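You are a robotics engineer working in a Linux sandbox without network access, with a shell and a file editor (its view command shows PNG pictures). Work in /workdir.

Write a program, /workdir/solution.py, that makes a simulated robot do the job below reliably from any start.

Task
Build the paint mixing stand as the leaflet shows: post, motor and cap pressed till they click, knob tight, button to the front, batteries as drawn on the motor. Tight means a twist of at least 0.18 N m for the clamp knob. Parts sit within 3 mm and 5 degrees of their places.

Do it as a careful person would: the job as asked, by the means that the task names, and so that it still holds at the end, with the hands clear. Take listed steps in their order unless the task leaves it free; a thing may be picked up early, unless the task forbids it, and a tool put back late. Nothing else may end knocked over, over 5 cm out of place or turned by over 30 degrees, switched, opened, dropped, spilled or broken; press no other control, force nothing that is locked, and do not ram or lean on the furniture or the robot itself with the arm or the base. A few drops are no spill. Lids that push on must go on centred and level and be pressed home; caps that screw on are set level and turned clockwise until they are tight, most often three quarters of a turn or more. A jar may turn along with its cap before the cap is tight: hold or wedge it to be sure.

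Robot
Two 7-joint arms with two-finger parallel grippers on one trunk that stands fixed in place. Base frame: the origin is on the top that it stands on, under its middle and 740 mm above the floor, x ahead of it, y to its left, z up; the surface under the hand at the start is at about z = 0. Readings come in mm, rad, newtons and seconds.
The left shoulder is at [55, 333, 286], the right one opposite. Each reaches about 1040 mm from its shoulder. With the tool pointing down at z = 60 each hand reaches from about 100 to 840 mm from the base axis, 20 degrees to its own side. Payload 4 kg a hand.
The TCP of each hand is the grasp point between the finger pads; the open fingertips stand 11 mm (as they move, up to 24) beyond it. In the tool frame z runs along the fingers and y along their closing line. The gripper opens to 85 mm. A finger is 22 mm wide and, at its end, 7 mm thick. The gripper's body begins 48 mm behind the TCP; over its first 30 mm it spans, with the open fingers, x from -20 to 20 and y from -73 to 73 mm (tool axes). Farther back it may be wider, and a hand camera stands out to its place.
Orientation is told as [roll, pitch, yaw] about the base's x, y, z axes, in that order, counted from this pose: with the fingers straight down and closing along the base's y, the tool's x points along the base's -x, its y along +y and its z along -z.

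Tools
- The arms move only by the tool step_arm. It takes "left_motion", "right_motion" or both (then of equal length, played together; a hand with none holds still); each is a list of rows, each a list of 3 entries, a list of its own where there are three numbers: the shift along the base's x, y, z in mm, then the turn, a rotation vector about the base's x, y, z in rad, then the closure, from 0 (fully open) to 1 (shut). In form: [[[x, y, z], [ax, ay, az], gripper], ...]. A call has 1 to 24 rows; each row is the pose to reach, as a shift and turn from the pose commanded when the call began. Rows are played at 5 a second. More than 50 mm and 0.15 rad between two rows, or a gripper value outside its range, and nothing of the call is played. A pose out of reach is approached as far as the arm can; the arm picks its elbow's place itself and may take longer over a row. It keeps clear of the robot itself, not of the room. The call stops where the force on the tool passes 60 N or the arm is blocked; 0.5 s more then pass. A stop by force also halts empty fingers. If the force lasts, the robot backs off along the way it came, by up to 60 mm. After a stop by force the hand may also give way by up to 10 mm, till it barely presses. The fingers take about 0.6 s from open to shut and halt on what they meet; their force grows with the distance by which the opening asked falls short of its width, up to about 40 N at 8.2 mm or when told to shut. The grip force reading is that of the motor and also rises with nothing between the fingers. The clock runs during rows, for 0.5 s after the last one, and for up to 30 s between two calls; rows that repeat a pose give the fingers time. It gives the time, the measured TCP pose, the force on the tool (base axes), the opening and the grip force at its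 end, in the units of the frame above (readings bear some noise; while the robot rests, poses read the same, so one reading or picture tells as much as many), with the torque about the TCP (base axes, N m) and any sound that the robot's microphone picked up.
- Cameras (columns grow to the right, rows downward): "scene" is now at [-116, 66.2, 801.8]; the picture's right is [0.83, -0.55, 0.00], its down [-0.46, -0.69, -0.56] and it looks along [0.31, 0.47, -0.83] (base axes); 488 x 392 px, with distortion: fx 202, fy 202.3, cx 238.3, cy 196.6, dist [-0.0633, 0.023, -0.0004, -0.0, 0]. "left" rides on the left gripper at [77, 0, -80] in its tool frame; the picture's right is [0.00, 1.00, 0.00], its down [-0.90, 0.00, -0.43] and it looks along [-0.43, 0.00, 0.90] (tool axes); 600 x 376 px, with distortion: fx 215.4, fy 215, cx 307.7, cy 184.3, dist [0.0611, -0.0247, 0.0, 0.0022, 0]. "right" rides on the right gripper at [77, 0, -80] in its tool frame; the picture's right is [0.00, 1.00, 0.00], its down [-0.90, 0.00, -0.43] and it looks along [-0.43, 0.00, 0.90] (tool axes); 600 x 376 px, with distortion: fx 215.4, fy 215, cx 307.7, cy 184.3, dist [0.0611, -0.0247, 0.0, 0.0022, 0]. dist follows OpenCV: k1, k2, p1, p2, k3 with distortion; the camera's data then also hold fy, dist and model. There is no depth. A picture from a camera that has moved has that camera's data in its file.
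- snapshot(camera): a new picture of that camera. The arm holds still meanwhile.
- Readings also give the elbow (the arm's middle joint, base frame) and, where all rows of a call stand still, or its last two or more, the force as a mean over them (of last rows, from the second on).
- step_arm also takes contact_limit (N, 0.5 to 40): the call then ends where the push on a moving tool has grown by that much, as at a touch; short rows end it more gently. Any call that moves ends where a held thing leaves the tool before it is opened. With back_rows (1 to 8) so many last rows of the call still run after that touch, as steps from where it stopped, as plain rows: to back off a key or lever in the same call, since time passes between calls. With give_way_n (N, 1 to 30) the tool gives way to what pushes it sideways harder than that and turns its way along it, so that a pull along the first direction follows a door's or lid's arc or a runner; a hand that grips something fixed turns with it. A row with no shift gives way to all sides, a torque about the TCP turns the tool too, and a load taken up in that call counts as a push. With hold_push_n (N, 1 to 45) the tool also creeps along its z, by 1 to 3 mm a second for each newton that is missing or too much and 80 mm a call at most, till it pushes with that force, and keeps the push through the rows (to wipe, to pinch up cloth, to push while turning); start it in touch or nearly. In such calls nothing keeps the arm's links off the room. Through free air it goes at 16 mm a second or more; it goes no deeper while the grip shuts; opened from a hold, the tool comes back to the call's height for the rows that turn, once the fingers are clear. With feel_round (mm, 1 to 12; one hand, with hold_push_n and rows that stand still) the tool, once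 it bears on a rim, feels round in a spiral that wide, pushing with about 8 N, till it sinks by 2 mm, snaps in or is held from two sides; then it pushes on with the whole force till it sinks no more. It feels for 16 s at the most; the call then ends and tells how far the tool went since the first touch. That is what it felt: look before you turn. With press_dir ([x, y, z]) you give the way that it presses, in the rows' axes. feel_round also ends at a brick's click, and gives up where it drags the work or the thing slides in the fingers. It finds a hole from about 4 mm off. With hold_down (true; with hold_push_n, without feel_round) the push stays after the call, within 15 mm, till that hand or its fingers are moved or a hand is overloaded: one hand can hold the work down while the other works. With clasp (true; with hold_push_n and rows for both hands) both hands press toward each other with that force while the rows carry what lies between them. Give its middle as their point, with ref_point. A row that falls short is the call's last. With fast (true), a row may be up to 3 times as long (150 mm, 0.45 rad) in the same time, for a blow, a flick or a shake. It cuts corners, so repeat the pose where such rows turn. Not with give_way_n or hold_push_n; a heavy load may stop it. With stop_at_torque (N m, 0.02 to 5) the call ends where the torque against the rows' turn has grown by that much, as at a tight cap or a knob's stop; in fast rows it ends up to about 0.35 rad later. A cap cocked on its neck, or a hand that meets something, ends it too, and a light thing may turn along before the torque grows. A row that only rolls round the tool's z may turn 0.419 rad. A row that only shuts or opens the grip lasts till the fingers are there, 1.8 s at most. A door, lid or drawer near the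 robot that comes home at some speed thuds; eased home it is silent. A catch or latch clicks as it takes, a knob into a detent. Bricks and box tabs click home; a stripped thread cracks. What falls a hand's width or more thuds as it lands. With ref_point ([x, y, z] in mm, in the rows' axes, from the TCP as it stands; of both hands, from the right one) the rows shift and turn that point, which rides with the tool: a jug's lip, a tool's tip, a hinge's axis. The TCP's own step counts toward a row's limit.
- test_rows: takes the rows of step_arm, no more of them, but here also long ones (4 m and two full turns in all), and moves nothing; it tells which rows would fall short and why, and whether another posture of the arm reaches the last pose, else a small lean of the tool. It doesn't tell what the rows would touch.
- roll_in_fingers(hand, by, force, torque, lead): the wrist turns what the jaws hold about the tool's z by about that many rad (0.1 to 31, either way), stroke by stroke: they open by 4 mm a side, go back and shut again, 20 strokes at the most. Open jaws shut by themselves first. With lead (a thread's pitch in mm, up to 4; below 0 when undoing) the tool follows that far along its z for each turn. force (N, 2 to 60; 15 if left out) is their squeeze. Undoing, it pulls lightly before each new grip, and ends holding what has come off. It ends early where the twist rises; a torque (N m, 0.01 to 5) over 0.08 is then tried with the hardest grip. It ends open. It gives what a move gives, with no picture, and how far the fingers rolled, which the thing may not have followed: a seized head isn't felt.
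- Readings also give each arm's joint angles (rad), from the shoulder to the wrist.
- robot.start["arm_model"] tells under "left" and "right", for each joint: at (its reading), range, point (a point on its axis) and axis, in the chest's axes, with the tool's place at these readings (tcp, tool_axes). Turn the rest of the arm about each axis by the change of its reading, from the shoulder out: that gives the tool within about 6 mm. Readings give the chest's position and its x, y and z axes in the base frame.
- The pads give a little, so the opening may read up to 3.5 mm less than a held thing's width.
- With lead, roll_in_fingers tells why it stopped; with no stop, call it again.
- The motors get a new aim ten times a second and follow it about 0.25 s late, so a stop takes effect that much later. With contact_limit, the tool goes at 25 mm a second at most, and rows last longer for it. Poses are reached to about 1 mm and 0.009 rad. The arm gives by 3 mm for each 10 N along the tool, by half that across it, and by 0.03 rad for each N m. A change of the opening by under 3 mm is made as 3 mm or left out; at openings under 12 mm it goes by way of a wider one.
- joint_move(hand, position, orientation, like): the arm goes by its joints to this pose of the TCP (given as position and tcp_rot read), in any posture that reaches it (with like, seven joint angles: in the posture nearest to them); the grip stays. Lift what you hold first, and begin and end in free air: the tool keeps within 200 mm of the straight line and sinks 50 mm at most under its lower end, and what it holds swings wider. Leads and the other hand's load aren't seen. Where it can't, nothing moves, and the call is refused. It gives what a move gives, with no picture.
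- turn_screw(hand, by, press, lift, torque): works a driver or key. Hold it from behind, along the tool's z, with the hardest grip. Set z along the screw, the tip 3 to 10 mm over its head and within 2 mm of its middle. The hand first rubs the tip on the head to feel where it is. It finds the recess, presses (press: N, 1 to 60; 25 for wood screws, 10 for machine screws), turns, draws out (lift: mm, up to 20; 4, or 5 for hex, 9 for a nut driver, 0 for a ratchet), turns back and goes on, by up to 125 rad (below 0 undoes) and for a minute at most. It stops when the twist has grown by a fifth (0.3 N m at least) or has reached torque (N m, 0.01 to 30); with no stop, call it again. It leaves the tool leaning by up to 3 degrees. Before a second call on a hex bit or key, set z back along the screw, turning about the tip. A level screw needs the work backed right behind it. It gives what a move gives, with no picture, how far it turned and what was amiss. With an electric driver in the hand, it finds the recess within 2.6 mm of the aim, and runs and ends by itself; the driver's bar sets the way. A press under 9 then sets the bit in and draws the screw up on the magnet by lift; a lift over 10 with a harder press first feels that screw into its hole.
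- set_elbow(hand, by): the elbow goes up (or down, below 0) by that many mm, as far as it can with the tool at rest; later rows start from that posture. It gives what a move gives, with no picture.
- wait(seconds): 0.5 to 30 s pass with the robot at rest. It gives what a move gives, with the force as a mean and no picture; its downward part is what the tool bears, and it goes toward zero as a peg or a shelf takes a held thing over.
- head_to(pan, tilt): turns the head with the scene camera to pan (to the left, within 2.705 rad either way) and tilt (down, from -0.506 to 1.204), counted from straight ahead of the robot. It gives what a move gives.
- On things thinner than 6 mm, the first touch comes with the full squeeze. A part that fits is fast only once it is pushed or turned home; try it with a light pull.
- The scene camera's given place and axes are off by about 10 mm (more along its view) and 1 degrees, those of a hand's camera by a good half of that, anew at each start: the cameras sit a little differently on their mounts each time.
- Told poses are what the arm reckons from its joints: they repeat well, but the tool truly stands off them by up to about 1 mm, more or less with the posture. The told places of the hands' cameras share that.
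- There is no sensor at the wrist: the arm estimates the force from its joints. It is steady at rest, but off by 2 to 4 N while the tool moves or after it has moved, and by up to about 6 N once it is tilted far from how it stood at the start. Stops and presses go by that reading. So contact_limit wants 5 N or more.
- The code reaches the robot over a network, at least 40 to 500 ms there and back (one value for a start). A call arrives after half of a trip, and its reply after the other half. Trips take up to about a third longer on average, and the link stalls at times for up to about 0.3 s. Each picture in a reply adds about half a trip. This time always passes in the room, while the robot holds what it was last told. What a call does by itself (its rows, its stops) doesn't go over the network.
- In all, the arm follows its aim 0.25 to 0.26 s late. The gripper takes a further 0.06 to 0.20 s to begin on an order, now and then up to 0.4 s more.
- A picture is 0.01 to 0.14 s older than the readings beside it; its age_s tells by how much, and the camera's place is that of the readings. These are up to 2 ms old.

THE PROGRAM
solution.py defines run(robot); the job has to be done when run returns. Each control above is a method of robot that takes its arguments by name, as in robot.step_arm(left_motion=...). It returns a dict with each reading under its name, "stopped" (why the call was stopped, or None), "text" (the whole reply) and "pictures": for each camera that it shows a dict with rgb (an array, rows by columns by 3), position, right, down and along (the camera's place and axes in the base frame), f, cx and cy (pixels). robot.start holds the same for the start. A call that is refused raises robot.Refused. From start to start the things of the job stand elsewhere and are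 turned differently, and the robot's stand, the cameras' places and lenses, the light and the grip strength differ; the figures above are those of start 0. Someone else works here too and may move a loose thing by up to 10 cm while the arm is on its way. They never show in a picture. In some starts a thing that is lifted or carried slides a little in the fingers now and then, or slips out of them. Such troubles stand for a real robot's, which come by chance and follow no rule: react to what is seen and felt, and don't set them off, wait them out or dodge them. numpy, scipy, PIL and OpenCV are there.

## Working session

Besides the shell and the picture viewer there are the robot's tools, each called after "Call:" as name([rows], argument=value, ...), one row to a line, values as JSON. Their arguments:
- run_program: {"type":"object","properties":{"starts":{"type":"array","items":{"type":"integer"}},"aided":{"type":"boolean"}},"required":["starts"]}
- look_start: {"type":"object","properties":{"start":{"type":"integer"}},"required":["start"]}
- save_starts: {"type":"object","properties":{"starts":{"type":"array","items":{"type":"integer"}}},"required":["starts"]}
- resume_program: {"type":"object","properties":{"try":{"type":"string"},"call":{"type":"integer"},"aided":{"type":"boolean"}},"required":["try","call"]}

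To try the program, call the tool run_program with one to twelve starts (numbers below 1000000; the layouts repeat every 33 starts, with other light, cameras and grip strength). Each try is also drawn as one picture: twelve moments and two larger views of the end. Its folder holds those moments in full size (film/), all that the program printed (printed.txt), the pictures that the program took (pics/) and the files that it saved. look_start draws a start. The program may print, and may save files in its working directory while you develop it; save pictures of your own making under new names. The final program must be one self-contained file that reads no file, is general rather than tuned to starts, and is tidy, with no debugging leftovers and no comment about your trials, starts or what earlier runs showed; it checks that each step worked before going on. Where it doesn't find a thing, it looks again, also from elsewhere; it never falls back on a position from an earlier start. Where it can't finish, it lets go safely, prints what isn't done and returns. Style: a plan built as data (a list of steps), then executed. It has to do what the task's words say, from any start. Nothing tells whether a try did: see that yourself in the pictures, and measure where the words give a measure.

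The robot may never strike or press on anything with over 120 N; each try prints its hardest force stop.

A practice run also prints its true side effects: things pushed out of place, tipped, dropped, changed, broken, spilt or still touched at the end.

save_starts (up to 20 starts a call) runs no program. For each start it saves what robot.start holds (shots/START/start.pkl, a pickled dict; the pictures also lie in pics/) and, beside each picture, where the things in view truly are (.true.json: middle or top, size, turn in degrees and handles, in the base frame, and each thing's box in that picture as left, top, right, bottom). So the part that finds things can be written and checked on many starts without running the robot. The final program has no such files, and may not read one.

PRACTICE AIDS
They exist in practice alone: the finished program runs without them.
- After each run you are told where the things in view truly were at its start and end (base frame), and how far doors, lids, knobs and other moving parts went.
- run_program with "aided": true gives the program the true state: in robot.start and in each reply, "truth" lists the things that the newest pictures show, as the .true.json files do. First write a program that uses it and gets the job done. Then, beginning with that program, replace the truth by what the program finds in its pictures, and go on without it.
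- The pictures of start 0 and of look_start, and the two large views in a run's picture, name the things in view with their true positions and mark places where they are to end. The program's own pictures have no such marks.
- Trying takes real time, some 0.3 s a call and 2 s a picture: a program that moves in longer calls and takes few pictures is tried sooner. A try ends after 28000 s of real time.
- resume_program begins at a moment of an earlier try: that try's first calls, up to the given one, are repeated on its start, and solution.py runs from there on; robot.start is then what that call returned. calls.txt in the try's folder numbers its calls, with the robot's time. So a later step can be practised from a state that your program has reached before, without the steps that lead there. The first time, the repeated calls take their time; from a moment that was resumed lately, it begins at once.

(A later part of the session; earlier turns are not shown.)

View /workdir/dev/m.png

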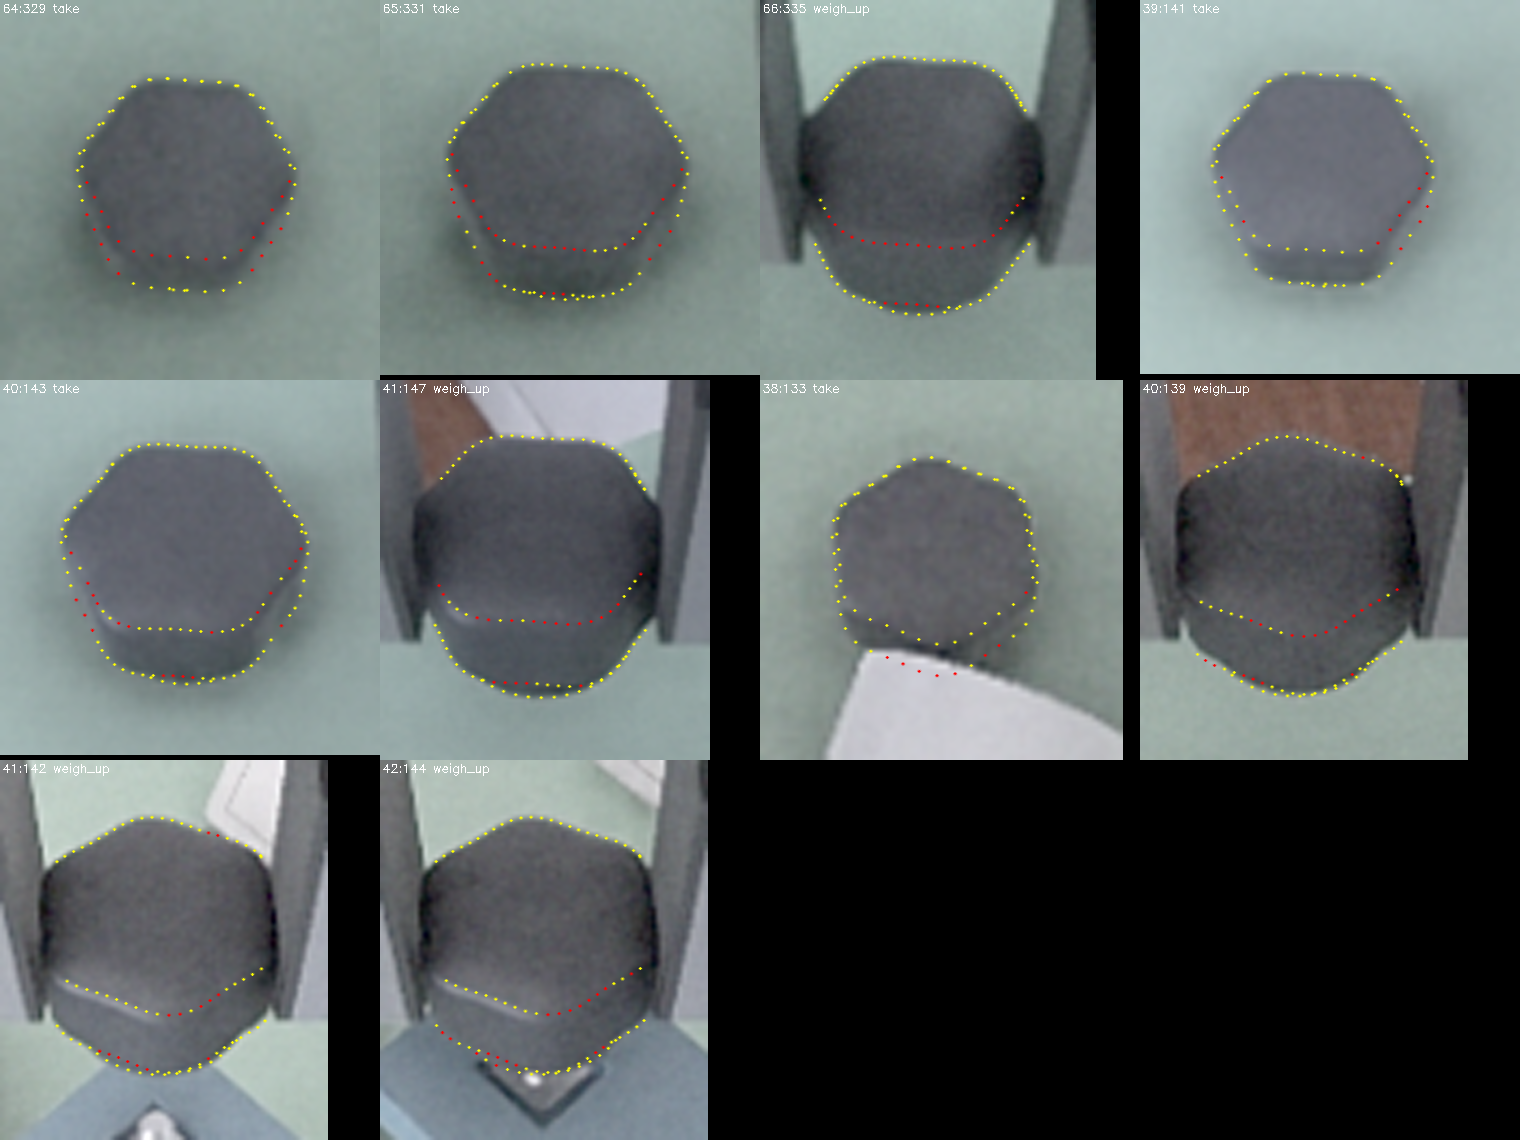

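```bash
cd /workdir; wc -l src/*.py; cat dev/mk.sh; cat src/a_geom.py src/b_body.py src/c_parts.py
```

```text
   247 src/a_geom.py
    56 src/b_body.py
   176 src/c_parts.py
   201 src/d_view.py
    94 src/e_kin.py
    93 src/f_world.py
   132 src/g_hand.py
   304 src/h_plan.py
    53 src/i_see.py
   255 src/j_find.py
    47 src/k_eyes.py
   281 src/m_bench.py
   107 src/n_fitting.py
   212 src/y_job.py
  2258 total
#!/bin/bash
# mk.sh "python settings" [extra file] [checkpoint]
cd /workdir; (for f in src/[a-y]_*.py; do cat $f; echo; echo; done; echo "RESUME=None;LAST=99"; echo "$1"; cat dev/truth.py dev/aided.py $2
[ -n "$3" ] && python -c "import zlib,base64;print('RESUME=',base64.b64encode(zlib.compress(open('$3','rb').read())))") > solution.py; true
import collections
import contextlib
import functools
import itertools
import math
from dataclasses import dataclass, field
from typing import Callable

import cv2
import numpy as np
from scipy import ndimage
from scipy.spatial import cKDTree
from scipy.spatial.transform import Rotation

# ----------------------------------------------------------------------------
# Poses: 4 x 4 matrices, millimetres
# ----------------------------------------------------------------------------

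X, Y, Z = np.eye(3)
TOOL_DOWN = np.diag([-1.0, 1.0, -1.0])


def unit(v):
    return v / np.maximum(np.linalg.norm(v, axis=-1, keepdims=True), 1e-12)


def pose(position=(0, 0, 0), axes=None):
    T = np.eye(4)
    T[:3, 3] = position
    if axes is not None:
        T[:3, :3] = axes
    return T


def shift(x=0.0, y=0.0, z=0.0):
    return pose((x, y, z))


def turn(axis, degrees):
    return pose(axes=cv2.Rodrigues(np.asarray(axis, float) * math.radians(degrees))[0])


def nudge(v):
    """The pose of a shift v[:3] and a rotation vector v[3:]."""
    return pose(v[:3], cv2.Rodrigues(np.asarray(v[3:], float))[0])


def inverse(T):
    return pose(-T[:3, :3].T @ T[:3, 3], T[:3, :3].T)


def apply(T, points):
    return np.asarray(points, float) @ T[:3, :3].T + T[:3, 3]


def rotation_between(A, B):
    """The rotation vector, in base axes, that turns pose A into pose B."""
    return Rotation.from_matrix(B[:3, :3] @ A[:3, :3].T).as_rotvec()


def gap(A, B):
    """How far two poses are apart: (mm, degrees)."""
    return (float(np.linalg.norm(A[:3, 3] - B[:3, 3])),
            math.degrees(np.linalg.norm(rotation_between(A, B))))


def blend(A, B, t):
    return pose(A[:3, 3] + t * (B[:3, 3] - A[:3, 3]),
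                cv2.Rodrigues(rotation_between(A, B) * t)[0] @ A[:3, :3])


def heading(T):
    return math.degrees(math.atan2(T[1, 0], T[0, 0]))


def lean(T):
    """Degrees between a pose's z axis and the vertical."""
    return math.degrees(math.acos(np.clip(T[2, 2], -1, 1)))


# ----------------------------------------------------------------------------
# Shapes: solids lofted through rings of points
# ----------------------------------------------------------------------------

def rectangle(sx, sy, z, x=0.0, y=0.0):
    return np.array([[x + a * sx / 2, y + b * sy / 2, z] for a, b in ((1, -1), (1, 1), (-1, 1), (-1, -1))])


def circle(diameter, z, x=0.0, y=0.0, sides=24):
    a = np.arange(sides) * 2 * math.pi / sides
    r = diameter / 2 * (2 / (1 + math.cos(math.pi / sides)) if sides > 8 else 1)
    return np.c_[x + r * np.cos(a), y + r * np.sin(a), np.full(sides, float(z))]


def squircle(sx, sy, z, power, sides=24):
    a = np.arange(sides) * 2 * math.pi / sides
    xy = np.c_[np.cos(a), np.sin(a)]
    return np.c_[np.sign(xy) * np.abs(xy) ** (2 / power) * [sx / 2, sy / 2], np.full(sides, float(z))]


def slab(sx, sy, low, high, radius):
    """The rings of a box whose upper and lower edges are rounded."""
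    arc = [(radius * (1 - math.cos(a)), radius * (1 - math.sin(a))) for a in np.radians([0, 30, 60, 90])]
    return ([rectangle(sx - 2 * inset, sy - 2 * inset, low + drop) for inset, drop in arc[::-1]]
            + [rectangle(sx - 2 * inset, sy - 2 * inset, high - drop) for inset, drop in arc])


class Shape:
    """Triangles with colours (to tell what hides what) and edges (to be matched to pictures)."""

    def __init__(self):
        self.triangles = np.zeros((0, 3, 3))
        self.colours = []
        self.ends = np.zeros((0, 2, 3))
        self.normals = np.zeros((0, 2, 3))
        self.sharp = np.zeros(0, bool)

    def add_edge(self, a, b, n1, n2, sharp):
        self.ends = np.concatenate([self.ends, [[a, b]]])
        self.normals = np.concatenate([self.normals, [[n1, n2]]])
        self.sharp = np.append(self.sharp, sharp)

    def add_face(self, corners, colour):
        fan = [[corners[0], corners[k], corners[k + 1]] for k in range(1, len(corners) - 1)]
        self.triangles = np.concatenate([self.triangles, fan])
        self.colours += [colour] * len(fan)

    def loft(self, rings, colour, bottom=True, top=True, plain=()):
        """Joins rings that run anticlockwise, outside first from the bottom up.

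        The colour is one name or one for each band. Rings listed in plain carry no edges."""
        n, bands = len(rings[0]), len(rings) - 1
        colours = [colour] * bands if isinstance(colour, str) else colour
        normals = []
        for low, high, paint in zip(rings, rings[1:], colours):
            low2, high2 = np.roll(low, -1, 0), np.roll(high, -1, 0)
            normals.append(unit(np.cross(high2 - low, high - low2)))
            for k in range(n):
                self.add_face([low[k], low2[k], high2[k], high[k]], paint)
                before, after = normals[-1][k - 1], normals[-1][k]
                if abs(high[k][2] - low[k][2]) > 1e-6:
                    self.add_edge(low[k], high[k], before, after, before @ after < 0.8)
        if bottom:
            self.add_face(rings[0][::-1], colours[0])
        if top:
            self.add_face(rings[-1], colours[-1])
        sides = [np.tile(-Z if bottom else Z, (n, 1))] + normals + [np.tile(Z, (n, 1))]
        paints = [colours[0]] + list(colours) + [colours[-1]]
        for j, ring in enumerate(rings):
            if j not in plain:
                for k in range(n):
                    n1, n2 = sides[j][k], sides[j + 1][k]
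                    self.add_edge(ring[k], ring[(k + 1) % n], n1, n2, n1 @ n2 < 0.8 or paints[j] != paints[j + 1])
        return self

    def outline(self, ring, normal):
        """An edge drawn on a face: the rim of a hole or of a mark."""
        for a, b in zip(ring, np.roll(ring, -1, 0)):
            self.add_edge(a, b, normal, normal, True)
        return self

    def join(self, other, T=np.eye(4)):
        self.triangles = np.concatenate([self.triangles, apply(T, other.triangles)])
        self.colours = self.colours + other.colours
        self.ends = np.concatenate([self.ends, apply(T, other.ends)])
        self.normals = np.concatenate([self.normals, other.normals @ T[:3, :3].T])
        self.sharp = np.concatenate([self.sharp, other.sharp])
        return self


def hidden(eye, points, triangles, margin=0.6):
    """Which points have one of the triangles between them and the eye."""
    if len(triangles) == 0 or len(points) == 0:
        return np.zeros(len(points), bool)
    corners = triangles - eye
    normal = np.cross(corners[:, 1] - corners[:, 0], corners[:, 2] - corners[:, 0])
    depth = np.einsum('ij,ij->i', normal, corners[:, 0])
    facing = depth < -1e-9
    corners, normal, depth = corners[facing], normal[facing], depth[facing]
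    rays = points - eye
    reach = np.linalg.norm(rays, axis=1, keepdims=True)
    rays = rays / reach
    inside = (rays @ normal.T) * (reach - margin) < depth
    for k in range(3):
        inside &= rays @ unit(np.cross(corners[:, k], corners[:, (k + 1) % 3])).T < 1e-7
    return inside.any(axis=1)


# ----------------------------------------------------------------------------
# Solids: plain bodies, to keep clear of
# ----------------------------------------------------------------------------

class Solid:
    """A prism with rounded corners that stands along the z axis of pose T."""

    def __init__(self, sx, sy, low, high, x=0.0, y=0.0, corner=0.0, T=np.eye(4)):
        self.pose = T @ shift(x, y, (low + high) / 2)
        self.half = np.array([sx, sy, high - low]) / 2
        self.corner = corner

    def distance(self, points):
        q = np.abs((points - self.pose[:3, 3]) @ self.pose[:3, :3]) - self.half
        a, b, up = q[..., 0] + self.corner, q[..., 1] + self.corner, q[..., 2]
        side = np.hypot(np.maximum(a, 0), np.maximum(b, 0)) + np.minimum(np.maximum(a, b), 0) - self.corner
        return np.hypot(np.maximum(side, 0), np.maximum(up, 0)) + np.minimum(np.maximum(side, up), 0)

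    def skin(self, spacing):
        """Points all over the surface."""
        lines = [np.linspace(-h, h, max(2, math.ceil(2 * h / spacing) + 1)) for h in self.half]
        grid = np.stack(np.meshgrid(*lines, indexing='ij'), -1).reshape(-1, 3)
        points = grid[(np.abs(grid) > self.half - 1e-6).any(1)]
        core = np.clip(points[:, :2], self.corner - self.half[:2], self.half[:2] - self.corner)
        out = points[:, :2] - core
        points[:, :2] = core + unit(out) * np.minimum(np.linalg.norm(out, axis=1, keepdims=True), self.corner)
        return apply(self.pose, points)


def rod(diameter, low, high, x=0.0, y=0.0, T=np.eye(4)):
    return Solid(diameter, diameter, low, high, x, y, diameter / 2, T)


def distance_to(solids, points):
    return np.min([solid.distance(points) for solid in solids], axis=0)


class Cloud:
    """Points with margins, in small groups so that groups far from everything can be skipped."""

    def __init__(self, points, margins):
        self.points, self.margins = points, margins
        _, group = np.unique(np.floor(points / 36 + 0.5), axis=0, return_inverse=True)
        self.group = group.ravel()
        count = np.bincount(self.group)
        self.centres = np.stack([np.bincount(self.group, axis) / count for axis in points.T], 1)
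        self.radii = np.zeros(len(count))
        np.maximum.at(self.radii, self.group, np.linalg.norm(points - self.centres[self.group], axis=1) + margins)

    def clearance(self, poses, distance, enough):
        """The least distance from these points, at each of the poses, to what distance() measures."""
        R, t = poses[:, :3, :3], poses[:, :3, 3]
        centres = self.centres @ R.transpose(0, 2, 1) + t[:, None]
        rough = distance(centres.reshape(-1, 3), enough + self.radii.max()).reshape(centres.shape[:2])
        least = np.minimum((rough + self.radii).min(1), enough)
        at, point = np.nonzero(((rough - self.radii < enough) & (least > -5)[:, None])[:, self.group])
        points = np.einsum('nij,nj->ni', R[at], self.points[point]) + t[at]
        np.minimum.at(least, at, distance(points, enough + self.margins.max()) - self.margins[point])
        return least
# ----------------------------------------------------------------------------
# The robot's own body
# ----------------------------------------------------------------------------

FULL_OPENING = 85.0
WRIST_BEHIND = 309.5
LINK_RADIUS = 60.0


def fingertip(opening):
    """How far the fingertips stand beyond the TCP."""
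    return math.sqrt(57.49 ** 2 - (opening / 2 - 5.7) ** 2) - 33


def finger_link(start, end, thick, wide):
    """A bar between two points of the tool's y-z plane."""
    dy, dz = np.subtract(end, start)
    T = shift(0, *start) @ turn(X, -math.degrees(math.atan2(dy, dz)))
    return Solid(wide, thick, -3, math.hypot(dy, dz) + 3, T=T)


@functools.lru_cache(maxsize=None)
def gripper(opening):
    """The gripper's solids in the tool frame: pads, links and body."""
    half, tip = opening / 2, fingertip(opening)
    swing = math.radians(33.2) - math.atan2(half - 5.7, tip + 33)
    knuckle = np.array([30.6 + 31.7 * math.cos(swing), -83.5 + 31.7 * math.sin(swing)])
    heel, spur = np.array([half + 7, tip - 44]), np.array([half + 25.5, tip - 50])
    pads, links = [], []
    for side in (1, -1):
        pads += [Solid(22, 7, tip - 37.5, tip, y=side * (half + 3.5)),
                 Solid(15, 5.5, tip - 40, tip - 7, y=side * (half + 9.75))]
        bars = [((12.7, -77), heel, 12, 39), (heel, spur, 11, 27), (spur + (0, 2), knuckle, 13, 27),
                ((30.6, -83), knuckle, 12, 14)]
        links += [finger_link(np.multiply(a, (side, 1)), np.multiply(b, (side, 1)), *size) for a, b, *size in bars]
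    body = [Solid(36, 56, -80, -48), Solid(64, 84, -99, -76, corner=25), rod(76, -200, -99),
            rod(92, -WRIST_BEHIND, -200), Solid(26, 34, -120, -80, x=-44), Solid(30, 36, -112, -82, x=81),
            Solid(40, 24, -128, -102, x=55), Solid(50, 94, -162, -140, x=60)]
    return pads, links, body


@functools.lru_cache(maxsize=None)
def gripper_cloud(opening):
    skins = [(solid.skin(spacing), margin)
             for solids, spacing, margin in zip(gripper(opening), (6, 11, 17), (0.0, 2.0, 6.0)) for solid in solids]
    return Cloud(np.concatenate([skin for skin, _ in skins]),
                 np.concatenate([np.full(len(skin), margin) for skin, margin in skins]))


HAND_SPHERES = np.array([[0, 0, -5, 55], [0, 0, -70, 75], [75, 0, -100, 32], [50, 0, -150, 58], [0, 0, -150, 45],
                         [0, 0, -205, 52], [0, 0, -260, 52]], float)

TRUNK = ([rod(100, 0, 235, 60, y) for y in (330, -330)]
         + [rod(112, 0, 60), Solid(190, 66, 60, 112, x=-38, corner=15),
            Solid(56, 44, 0, 700, T=shift(-10, 0, 100) @ turn(Y, -7)), rod(190, 730, 880, x=-100)])
SHOULDERS = [rod(146, 235, 340, 60, y) for y in (330, -330)]
# ----------------------------------------------------------------------------
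# The kit: each part in its own frame, z up from its foot, the front towards -y
# ----------------------------------------------------------------------------

@dataclass(eq=False)
class Grip:
    """Where the tool stands, in a part's frame, to hold it across a width."""
    tool: np.ndarray
    width: float
    fits: bool
    cost: float


def grips(width, point, depth, yaws, pitches, fits_up_to=180, cost=0.0):
    """Grips that reach depth past a point, from above or pitched about the closing line.

    Those pitched by fits_up_to degrees at most are good for fitting the part, the others only for moving it."""
    return [Grip(shift(*point) @ turn(Z, yaw) @ turn(Y, pitch) @ pose(axes=TOOL_DOWN)
                 @ shift(z=depth - 8 * abs(math.sin(math.radians(2 * pitch))) - fingertip(width)),
                 width, abs(pitch) <= fits_up_to, cost)
            for yaw in yaws for pitch in pitches]


def both_ways(*pitches):
    return sorted({sign * pitch for pitch in pitches for sign in (1, -1)})


@dataclass(eq=False)
class Kind:
    """A kind of part. Its twin is a turn that keeps its outline but changes the colour in its telltale."""
    name: str
    shape: Shape
    solids: list
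    rests: list = field(default_factory=lambda: [np.eye(4)])
    symmetry: int = 1
    grips: list = field(default_factory=list)
    squeeze: float = 20.0
    level: bool = False
    twin: np.ndarray = None
    telltale: Solid = None

    def __post_init__(self):
        self.spins = np.array([turn(Z, 360 * k / self.symmetry) for k in range(self.symmetry)])
        self.skin = np.concatenate([solid.skin(7) for solid in self.solids])
        self.cloud = Cloud(self.skin, np.zeros(len(self.skin)))
        self.middle = (self.skin.min(0) + self.skin.max(0)) / 2
        self.radius = float(np.linalg.norm(self.skin - self.middle, axis=1).max())
        self.rests = [self.on_table(rest) for rest in self.rests]
        self.grips = [grip for grip in self.grips if self.room_in(grip) > 0.5]

    def on_table(self, R):
        """The part turned by R, its middle over the origin and its lowest point at z = 0."""
        x, y, _ = apply(R, self.middle)
        return shift(-x, -y, -apply(R, self.shape.triangles)[..., 2].min()) @ R

    def room_in(self, grip):
        """How far the part stays from all of the gripper but its pads."""
        _, links, body = gripper(round(grip.width))
        return distance_to(links + body, apply(inverse(grip.tool), self.skin)).min()


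ROUND = 24
UPRIGHT, END_OVER_END = np.eye(4), shift(z=50) @ turn(X, 180)


def base_kind():
    shape = Shape().loft(slab(183, 109.6, 1, 17.9, 2.8), 'slate')
    shape.loft([rectangle(32.5, 32.5, 18, -60), rectangle(32.5, 32.5, 47.8, -60), rectangle(20.6, 20.6, 47.8, -60),
                rectangle(20.6, 20.6, 18.1, -60)], 'slate', bottom=False, top=False, plain=(3,))
    shape.loft([circle(61.9, 18, 40), circle(61.9, 25.8, 40), circle(53.5, 25.8, 40), circle(53.5, 18.1, 40)],
               'slate', bottom=False, top=False)
    kind = Kind('base', shape, [Solid(185, 112, 0, 18), Solid(33, 33, 18, 48, x=-60), rod(61, 18, 26, x=40)])
    kind.rests = [UPRIGHT]
    return kind


def post_kind():
    sizes = [(20, 0), (20, 105.8), (32.2, 105.8), (32.2, 109.8), (14.3, 109.8), (14.3, 121), (11, 123.2)]
    shape = Shape().loft([rectangle(side, side, z) for side, z in sizes], 'steel')
    shape.loft([circle(5.7, 123.2, sides=12), circle(5.7, 136, sides=12)], 'steel', bottom=False)
    solids = [Solid(20, 20, 0, 106), Solid(32.2, 32.2, 106, 110), Solid(14.4, 14.4, 110, 123), rod(6, 123, 136)]
    return Kind('post', shape, solids, [UPRIGHT, turn(X, 86.7)], 4,
                grips(14.4, (0, 0, 116), 4.5, [0], [0]) + grips(14.4, (0, 0, 116), 4.5, [0], both_ways(12, 24), cost=0.4)
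                + grips(20, (0, 0, 70), 12, [0], both_ways(45, 57, 70), cost=0.5)
                + grips(20, (0, 0, 78), 8.5, [0], both_ways(80, 90, 105, 120), cost=0.5))


def beaker_kind():
    shape = Shape().loft([circle(49.6, 0), circle(58.2, 78.2), circle(56, 78.2), circle(51, 35)],
                         'green', top=False, plain=(2, 3))
    shape.add_face(circle(51, 35), 'paint')
    return Kind('beaker', shape, [rod(55, 0, 40), rod(58.7, 40, 78)], [UPRIGHT], ROUND,
                grips(57.2, (0, 0, 64), 12, [0], both_ways(0, 15, 30, 45)), squeeze=2.6, level=True)


def arm_kind():
    shape = Shape().loft([rectangle(140.2, 41.2, 0), rectangle(140.2, 41.2, 14.1)], 'slate')
    shape.outline(rectangle(15.1, 15.1, 14.1, -50.5), Z)
    shape.loft([circle(27, 14.1, 49.5), circle(27, 20.3, 49.5)], 'slate', bottom=False)
    shape.outline(circle(17.5, 20.3, 49.5), Z)
    holds = [grip for x in (0, -18, 18, -36, 36, -54, 54) for grip in grips(
        41.7, (x, 0, 7), 4.3, [0, 180], both_ways(0, 15, 30, 45), 180 if -20 < x < 20 else -1, abs(x) / 40)]
    return Kind('arm', shape, [Solid(140, 41.5, 0, 14.3), rod(27, 14.3, 20.5, x=49.5)], [UPRIGHT], 1, holds)


def knob_kind():
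    shape = Shape().loft([circle(25.8, 0), circle(25.8, 3.5), circle(29.7, 3.5), circle(29.7, 16.6), circle(24, 19.4)],
                         'black', plain=(1, 4))
    return Kind('knob', shape, [rod(31, 0, 19)], [UPRIGHT], ROUND,
                grips(29.6, (0, 0, 11), 4.5, [0], both_ways(0, 15, 30, 42), fits_up_to=0))


def whisk_kind():
    shape = Shape().loft([circle(22.9, 117.9), circle(22.9, 130.3), circle(21, 131.3)], 'white')
    shape.loft([circle(5, 131.3, sides=12), circle(5, 141.5, sides=12)], 'steel', bottom=False, plain=(0,))
    shape.loft([circle(diameter, z, sides=12) for diameter, z in ((9.1, 42), (9.1, 48.5), (5, 48.5), (5, 117.9))],
               'white', top=False, plain=(2, 3))
    return Kind('whisk', shape, [rod(14, 0, 118), rod(23, 118, 131), rod(6, 131, 142)], [turn(X, 88)], ROUND,
                grips(23, (0, 0, 125), 4.5, [0], both_ways(0, 12, 24)))


def motor_kind():
    shape = Shape().loft([circle(36.1, 0), circle(36.4, 33.3), squircle(40.8, 27.2, 63.9, 8)], 'white',
                         top=False, plain=(1, 2)).outline(circle(27.7, 0), -Z)
    shape.loft([rectangle(41.7, 25.7, 63.9), rectangle(41.7, 25.7, 93.1)], 'slate')
    shape.loft([rectangle(36.2, 20.2, 93.1), rectangle(36.2, 20.2, 102.1)], 'slate', bottom=False)
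    front = turn(X, 90)
    shape.add_face(apply(front, rectangle(36.6, 25.4, 13.5, y=79.4)), 'print')
    shape.join(Shape().loft([circle(11.5, z, y=47.5, sides=12) for z in (15, 19)], 'orange', bottom=False, plain=(0,)), front)
    solids = [rod(36, 0, 40), Solid(40, 33, 40, 64, corner=12), Solid(42, 26, 64, 94), Solid(37.4, 22, 94, 102)]
    return Kind('motor', shape, solids, [UPRIGHT, turn(X, 99.2), turn(X, 93) @ turn(Z, 180)], 1,
                grips(42, (0, 0, 80), 10, [90, -90], both_ways(0, 15, 30), fits_up_to=0)
                + grips(42, (0, 0, 77), 11, [90, -90], both_ways(45, 57, 70), fits_up_to=0)
                + grips(42, (0, 0, 77), 7, [90, -90], both_ways(85, 100, 115, 130), fits_up_to=0),
                twin=turn(Z, 180), telltale=Solid(30, 2, 69, 90, y=13))


def battery_kind():
    shape = Shape().loft([circle(13.5, z, sides=16) for z in (0, 34.1, 47.8)], ['teal', 'red'], False, False)
    shape.add_face(circle(13.5, 0, sides=16)[::-1], 'steel')
    shape.add_face(circle(13.5, 47.8, sides=16), 'steel')
    return Kind('battery', shape, [rod(13.8, 0, 50)], [UPRIGHT, turn(X, 90)], ROUND,
                grips(13.7, (0, 0, 43.5), 4.5, [0], both_ways(0, 15, 30))
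                + grips(13.7, (0, 0, 6), 5, [0], both_ways(180, 165, 150))
                + grips(13.7, (0, 0, 42), 4, [0], both_ways(45, 60), cost=0.5)
                + grips(13.7, (0, 0, 8), 4, [0], both_ways(135, 120), cost=0.5),
                twin=END_OVER_END, telltale=rod(15, 36, 45))


def cap_kind():
    shape = Shape().loft([rectangle(42.1, 25.7, 0), rectangle(42.1, 25.7, 24)], 'slate')
    return Kind('cap', shape, [Solid(42, 26, 0, 24.5)], [UPRIGHT], 2,
                grips(26, (0, 0, 15), 7, [0], both_ways(0, 15, 30, 42), fits_up_to=0)
                + grips(42, (0, 0, 15), 7, [90], both_ways(0, 15, 30, 42), fits_up_to=0, cost=0.2))


def holder_kind():
    shape = Shape().loft([rectangle(140, 60, 0), rectangle(140, 60, 23.2)], 'wood')
    shape.loft([circle(28.2, 23.2, 47.1), circle(28.2, 147.5, 47.1)], 'white', bottom=False)
    return Kind('holder', shape, [Solid(140, 60, 0, 23.6), rod(28, 23.6, 148, x=47)])


def leaflet_kind():
    board = shift(y=-96.3) @ turn(X, 60)
    shape = Shape().outline(apply(board, rectangle(421.5, 305.6, 0, y=152.8)), board[:3, 2])
    shape.add_face(apply(board, rectangle(421.5, 20, 0, y=10)), 'white')
    shape.add_face(apply(board, rectangle(421.5, 285.6, 0, y=162.8)), 'print')
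    return Kind('leaflet', shape, [Solid(421, 306, -5, 0, y=153, T=board), Solid(421, 193, 0, 5),
                                   Solid(300, 150, -70, 0, y=125, T=board)])


BASE, POST, BEAKER, ARM, KNOB = base_kind(), post_kind(), beaker_kind(), arm_kind(), knob_kind()
WHISK, MOTOR, BATTERY, CAP, HOLDER = whisk_kind(), motor_kind(), battery_kind(), cap_kind(), holder_kind()
LEAFLET = leaflet_kind()

IN_HOLDER = {WHISK: [shift(47.1, 0, 30)], BATTERY: [shift(x, 0, 6) @ END_OVER_END for x in (-5, -47)]}
```

```bash
cd /workdir; cat src/d_view.py src/i_see.py; cat dev/q2.py
```

```text
# ----------------------------------------------------------------------------
# Pictures, and fitting shapes to their edges
# ----------------------------------------------------------------------------

CAMERA_MOUNT = pose((77, 0, -80), np.array(
    [[0, -math.cos(0.445), -math.sin(0.445)], [1, 0, 0], [0, -math.sin(0.445), math.cos(0.445)]]))
BALL = unit(np.array(list(itertools.product((-1, -0.4, 0.4, 1), repeat=3))))


class View:
    """One picture of a hand's camera, with its lens and the robot as it stood."""

    def __init__(self, picture, side, tool, opening, spheres):
        self.smooth = cv2.GaussianBlur(np.asarray(picture['rgb'], np.float32), (0, 0), 0.6)
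        self.focal = np.array([picture['f'], picture.get('fy', picture['f'])], float)
        self.centre = np.array([picture['cx'], picture['cy']], float)
        self.dist = np.array(picture.get('dist', np.zeros(5)), float)
        self.camera = tool @ CAMERA_MOUNT
        self.side, self.tool, self.opening, self.spheres = side, tool, opening, spheres
        self.blocked = np.zeros(self.smooth.shape[:2], bool)
        self.paints = None

    def mount(self, correction, margin):
        """Corrects the camera's pose, and blocks out the robot with a margin in mm."""
        self.camera = self.tool @ CAMERA_MOUNT @ correction
        pads, links, body = gripper(round(min(self.opening, FULL_OPENING)))
        hulls = [apply(self.tool, solid.skin(12))[:, None] + margin * BALL[::3] for solid in pads + links + body[:2]]
        self.blocked = self.cover(hulls + [sphere[:3] + (sphere[3] + margin) * BALL for sphere in self.spheres])
        return self

    def cover(self, hulls):
        """The pixels in which convex bodies show, each given by points."""
        mask = np.zeros(self.smooth.shape[:2], np.uint8)
        for hull in hulls:
            local = apply(inverse(self.camera), hull.reshape(-1, 3))
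            local = local[local[:, 2] > 5]
            if len(local) > 2:
                cv2.fillConvexPoly(mask, cv2.convexHull(np.rint(self.pixels(local)).astype(np.int32)), 1)
        return mask > 0

    def pixels(self, local):
        """Pixels of points given in the camera's own frame."""
        depth = np.maximum(local[..., 2], 1.0)
        x, y = local[..., 0] / depth, local[..., 1] / depth
        r = np.minimum(x * x + y * y, 3.2)
        k1, k2, p1, p2, k3 = self.dist
        gain = 1 + r * (k1 + r * (k2 + r * k3))
        a, b = np.clip(x, -2, 2), np.clip(y, -2, 2)
        u = x * gain + 2 * p1 * a * b + p2 * (r + 2 * a * a)
        v = y * gain + p1 * (r + 2 * b * b) + 2 * p2 * a * b
        return np.stack([u, v], -1) * self.focal + self.centre

    def project(self, points, camera=None):
        """Pixels of base-frame points, and whether each lies in the clear part of the picture."""
        local = apply(inverse(self.camera if camera is None else camera), points)
        uv = self.pixels(local)
        height, width = self.blocked.shape
        u, v = np.rint(uv[..., 0]).astype(int), np.rint(uv[..., 1]).astype(int)
        seen = (local[..., 2] > 15) & (u > 2) & (u < width - 3) & (v > 2) & (v < height - 3)
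        seen &= ~self.blocked[np.clip(v, 0, height - 1), np.clip(u, 0, width - 1)]
        return uv, seen

    def sample(self, image, uv):
        flat = np.asarray(uv, np.float32).reshape(-1, 2)
        padded = np.pad(flat, ((0, -len(flat) % 512), (0, 0))).reshape(-1, 512, 2)
        values = cv2.remap(image, padded, None, cv2.INTER_LINEAR, borderMode=cv2.BORDER_REPLICATE)
        return values.reshape((-1,) + image.shape[2:])[:len(flat)].reshape(uv.shape[:-1] + image.shape[2:])


@dataclass
class Marks:
    """Points on the visible edges of a shape, each with the picture's edges found across it."""
    edge: np.ndarray
    along: np.ndarray
    points: np.ndarray
    normal: np.ndarray
    found: np.ndarray
    strength: np.ndarray
    weight: np.ndarray


def mark_edges(view, camera, shape, T, reach, screens=None, spacing=5.0):
    """Looks for picture edges within reach pixels of the shape's edges at pose T."""
    to_camera = inverse(camera) @ T
    eye = inverse(to_camera)[:3, 3]
    facing = np.einsum('ekj,ej->ek', shape.normals, eye - shape.ends.mean(1)) > 0
    shown = np.flatnonzero(np.where(shape.sharp, facing.any(1), facing[:, 0] != facing[:, 1]))
    ends = view.pixels(apply(to_camera, shape.ends[shown]))
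    length = np.minimum(np.linalg.norm(ends[:, 1] - ends[:, 0], axis=1), 400)
    count = np.where(length > 1.2, np.maximum(1, np.rint(length / spacing)), 0).astype(int)
    edge = np.repeat(shown, count)
    along = (np.arange(len(edge)) - np.repeat(np.cumsum(count) - count, count) + 0.5) / np.repeat(count, count)
    span = np.repeat(length / np.maximum(count, 1), count)
    direction = shape.ends[edge, 1] - shape.ends[edge, 0]
    points = shape.ends[edge, 0] + along[:, None] * direction
    uv, keep = view.project(apply(T, points), camera)
    keep[keep] = ~hidden(eye, points[keep], shape.triangles)
    if screens is not None:
        keep[keep] = ~hidden(camera[:3, 3], apply(T, points[keep]), screens, margin=1.5)
    if not keep.any():
        return None
    edge, along, points, uv, span, direction = (a[keep] for a in (edge, along, points, uv, span, direction))
    tangent = unit(view.pixels(apply(to_camera, points + 0.1 * unit(direction))) - uv)
    normal = tangent[:, ::-1] * [1, -1]

    offsets = np.arange(-math.ceil(reach) - 1.5, math.ceil(reach) + 1.6, 0.5)
    sideways = np.linspace(-0.4, 0.4, 5)[None, :, None] * span[:, None, None] * tangent[:, None]
    grid = uv[:, None, None] + sideways[:, :, None] + offsets[None, None, :, None] * normal[:, None, None]
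    profile = view.sample(view.smooth, grid).mean(1)
    slope = np.linalg.norm(profile[:, 2:] - profile[:, :-2], axis=2)
    left, middle, right = slope[:, :-2], slope[:, 1:-1], slope[:, 2:]
    peak = np.where((middle >= left) & (middle > right), middle, 0)
    place = offsets[2:-2] + 0.25 * (left - right) / np.minimum(left - 2 * middle + right, -1e-6)
    best = np.argsort(-peak, axis=1)[:, :4]
    found = np.take_along_axis(place, best, 1) + np.einsum('ij,ij->i', uv, normal)[:, None]

    between = uv[None] - uv[:, None]
    across = np.abs(np.einsum('ijk,ik->ij', between, normal))
    crowded = ((np.abs(np.einsum('ijk,ik->ij', between, tangent)) < 0.6 * spacing)
               & (np.abs(tangent @ tangent.T) > 0.9) & (across > 0.7) & (across < 2.6) & (edge[None] != edge[:, None])
               & (np.abs(np.einsum('ijk,ik->ij', between, tangent)) < 3 * across))
    weight = np.minimum(span / spacing, 1.0) * np.where(crowded.any(1), 0.15, 1.0)
    return Marks(edge, along, points, normal, found, np.take_along_axis(peak, best, 1), weight)


def match(marks, uv, spread):
    """For marks now lying at uv: the offset to the likeliest picture edge, and how far to trust it."""
    offset = marks.found - np.einsum('ij,ij->i', uv, marks.normal)[:, None]
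    clear = marks.strength ** 2 / (marks.strength ** 2 + 5.0 ** 2)
    likely = clear * (marks.strength + 1e-6) ** 0.3 * np.exp(-0.5 * (offset / spread) ** 2)
    pick = np.argmax(likely, axis=1)[:, None]
    offset, clear = np.take_along_axis(offset, pick, 1)[:, 0], np.take_along_axis(clear, pick, 1)[:, 0]
    return offset, clear * np.exp(-0.5 * (offset / spread) ** 2)


class Unknown:
    """A pose to be found: thought to be T, give or take sigma (mm, degrees) along and about the axes of a frame on it."""

    def __init__(self, T, sigma, frame=np.eye(4)):
        self.origin, self.back = T @ frame, inverse(frame)
        self.scale = np.r_[sigma[:3], np.radians(sigma[3:])].astype(float)
        self.x = np.zeros(6)

    @property
    def frame(self):
        return self.origin @ nudge(self.x * self.scale)

    @property
    def pose(self):
        return self.frame @ self.back


@dataclass
class Sighting:
    """A shape in a view. Its pose is the place's, seen from carrier; errors are unknown moves of the camera."""
    view: View
    shape: Shape
    place: Unknown
    screens: np.ndarray = None
    errors: tuple = ()
    carrier: np.ndarray = field(default_factory=lambda: np.eye(4))
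    marks: Marks = None
    support: float = 0.0
    count: float = 0.0

    @property
    def camera(self):
        return functools.reduce(np.matmul, [error.pose for error in self.errors], self.view.camera)

    def linearise(self, spread):
        """The marks' offsets from the picture's edges, their weights, and their slopes for each unknown."""
        marks, from_carrier = self.marks, inverse(self.camera) @ self.carrier
        local = apply(from_carrier @ self.place.pose, marks.points)
        uv = self.view.pixels(local)
        across = np.einsum('ikj,ij->ik', self.view.pixels(local[:, None] + 0.01 * np.eye(3)) - uv[:, None],
                           marks.normal) / 0.01
        frame = from_carrier @ self.place.frame
        slopes = [np.c_[across @ frame[:3, :3], np.cross(local - frame[:3, 3], across) @ frame[:3, :3]] * self.place.scale]
        slopes += [-np.c_[across, np.cross(local, across)] * error.scale for error in self.errors]
        offset, trust = match(marks, uv, spread)
        self.support, self.count = marks.weight @ match(marks, uv, 0.8)[1], marks.weight.sum()
        return offset, marks.weight * trust / max(spread, 0.6) ** 2, np.concatenate(slopes, 1)


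def adjust(sightings, reaches):
    """Moves the unknowns till the shapes' edges lie on those of the pictures. Returns the share that do."""
    unknowns = list(dict.fromkeys(u for s in sightings for u in (s.place, *s.errors)))
    for reach in reaches:
        for s in sightings:
            s.marks = mark_edges(s.view, s.camera, s.shape, s.carrier @ s.place.pose, reach, s.screens)
            s.support = s.count = 0.0
        for spread in np.geomspace(0.7 * reach, 0.3 * reach, 4):
            information, pull = np.eye(6 * len(unknowns)), -np.concatenate([u.x for u in unknowns])
            for s in (s for s in sightings if s.marks):
                offset, weight, slope = s.linearise(spread)
                index = np.concatenate([6 * unknowns.index(u) + np.arange(6) for u in (s.place, *s.errors)])
                information[np.ix_(index, index)] += slope.T @ (slope * weight[:, None])
                pull[index] += slope.T @ (weight * offset)
            for unknown, step in zip(unknowns, np.linalg.solve(information, pull).reshape(-1, 6)):
                unknown.x = unknown.x + step
    return sum(s.support for s in sightings) / max(sum(s.count for s in sightings), 1e-6)
# ----------------------------------------------------------------------------
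# Seeing: measuring things whose place is roughly known
# ----------------------------------------------------------------------------

def on_table(mm, degrees):
    return mm, mm, 0.4, 0.1, 0.1, degrees


def place_of(thing, sigma):
    """A thing's pose as an unknown, with sigma along and about the base's axes."""
    return Unknown(thing.pose, sigma, inverse(thing.pose) @ shift(*thing.middle))


def screens(view, thing, others):
    """The triangles of those other things that may stand in front of a thing."""
    eye, found = view.camera[:3, 3], [np.zeros((0, 3, 3))]
    sight = thing.middle - eye
    for other in others:
        share = np.clip((other.middle - eye) @ sight / (sight @ sight), 0, 1)
        apart = np.linalg.norm(eye + share * sight - other.middle)
        if other is not thing and apart < other.kind.radius + share * thing.kind.radius:
            found.append(apply(other.pose, other.kind.shape.triangles))
    return np.concatenate(found)


def measure(thing, views, things, sigma, reaches):
    """The pose at which a thing fits the views best, the share of its edges that they show there, and their number."""
    place = place_of(thing, sigma)
    sightings = [Sighting(view, thing.kind.shape, place, screens(view, thing, things)) for view in views]
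    support = adjust(sightings, reaches)
    return flattened(place.pose, thing.pose), support, sum(sighting.count for sighting in sightings)


def measure_held(thing, grasp, view, things, sigma, reaches):
    """The same for a thing in the fingers: its pose in the tool frame, and the share of its edges shown."""
    place = Unknown(grasp, sigma, inverse(grasp))
    support = adjust([Sighting(view, thing.kind.shape, place, screens(view, thing, things), carrier=view.tool)], reaches)
    return place.pose, support


def flattened(T, before):
    """Of a measured pose only the shift along the table and the turn about the vertical, from the pose before."""
    yaw = math.degrees(rotation_between(before, T)[2])
    return pose((*T[:2, 3], before[2, 3]), turn(Z, yaw)[:3, :3] @ before[:3, :3])


def sits(thing, views, things):
    """Whether the views show a thing where it is meant to be."""
    place = place_of(thing, (1.5, 1.5, 2.5, 2, 2, 2))
    sightings = [Sighting(view, thing.kind.shape, place, screens(view, thing, things)) for view in views]
    support = adjust(sightings, (8, 5, 3, 2))
    off = apply(place.pose, thing.kind.middle) - thing.middle
    return support > 0.36 and math.hypot(*off[:2]) < 3 and abs(off[2]) < 4 and gap(place.pose, thing.pose)[1] < 5
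exec(open('dev/off.py').read())
def lobes(d,a,z,sides=36):
    t=np.arange(sides)*2*math.pi/sides;r=d/2+a*np.cos(6*t);return np.c_[r*np.cos(t),r*np.sin(t),np.full(sides,float(z))]
def build(d,a,foot,z0,z1,z2,inset):
    s=Shape().loft([circle(foot,0),circle(foot,z0)],'black',top=False,plain=(1,))
    return s.loft([lobes(d,a,z0),lobes(d,a,z1),lobes(d-0.6*inset,a,z1+0.7*(z2-z1)),lobes(d-2*inset,a,z2)],'black',plain=())
D=dict(d=30,a=0.9,foot=25,z0=5,z1=16,z2=19,inset=2.5)
ims=[]
for run,idx,held in (('017_start4',[64,65],[66]),('017_start22',[39,40],[41]),('017_start1',[38],[40,41,42])):
    V=load(run,idx+held);g=[g for g in KNOB.grips if g.fits][0].tool
    T=[t for t in V[len(idx)].things if t.kind is KNOB][0].pose
    per=[np.eye(4)]*len(idx)+[v.tool@inverse(g)@inverse(T) for v in V[len(idx):]]
    best=max(range(0,60,5),key=lambda y:adjust([Sighting(v,build(**D),Unknown(P@T@turn(Z,y),(.5,.5,.3,.1,.1,1))) for v,P in zip(V,per)],(3,2)))
    d,P,Ts=fitdims(build,D,['d','a','foot','z0','z2'],T@turn(Z,best),V,(1,1,0.2,.2,.2,5),per_view=per,vs=0.4)
    print(best,heading(P)%60)
    ims+=[draw(v,[(build(**d),TT)],size=380,pad=14,gain=1.9) for v,TT in zip(V,Ts)]
mont(ims,'dev/m.png',4)
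```

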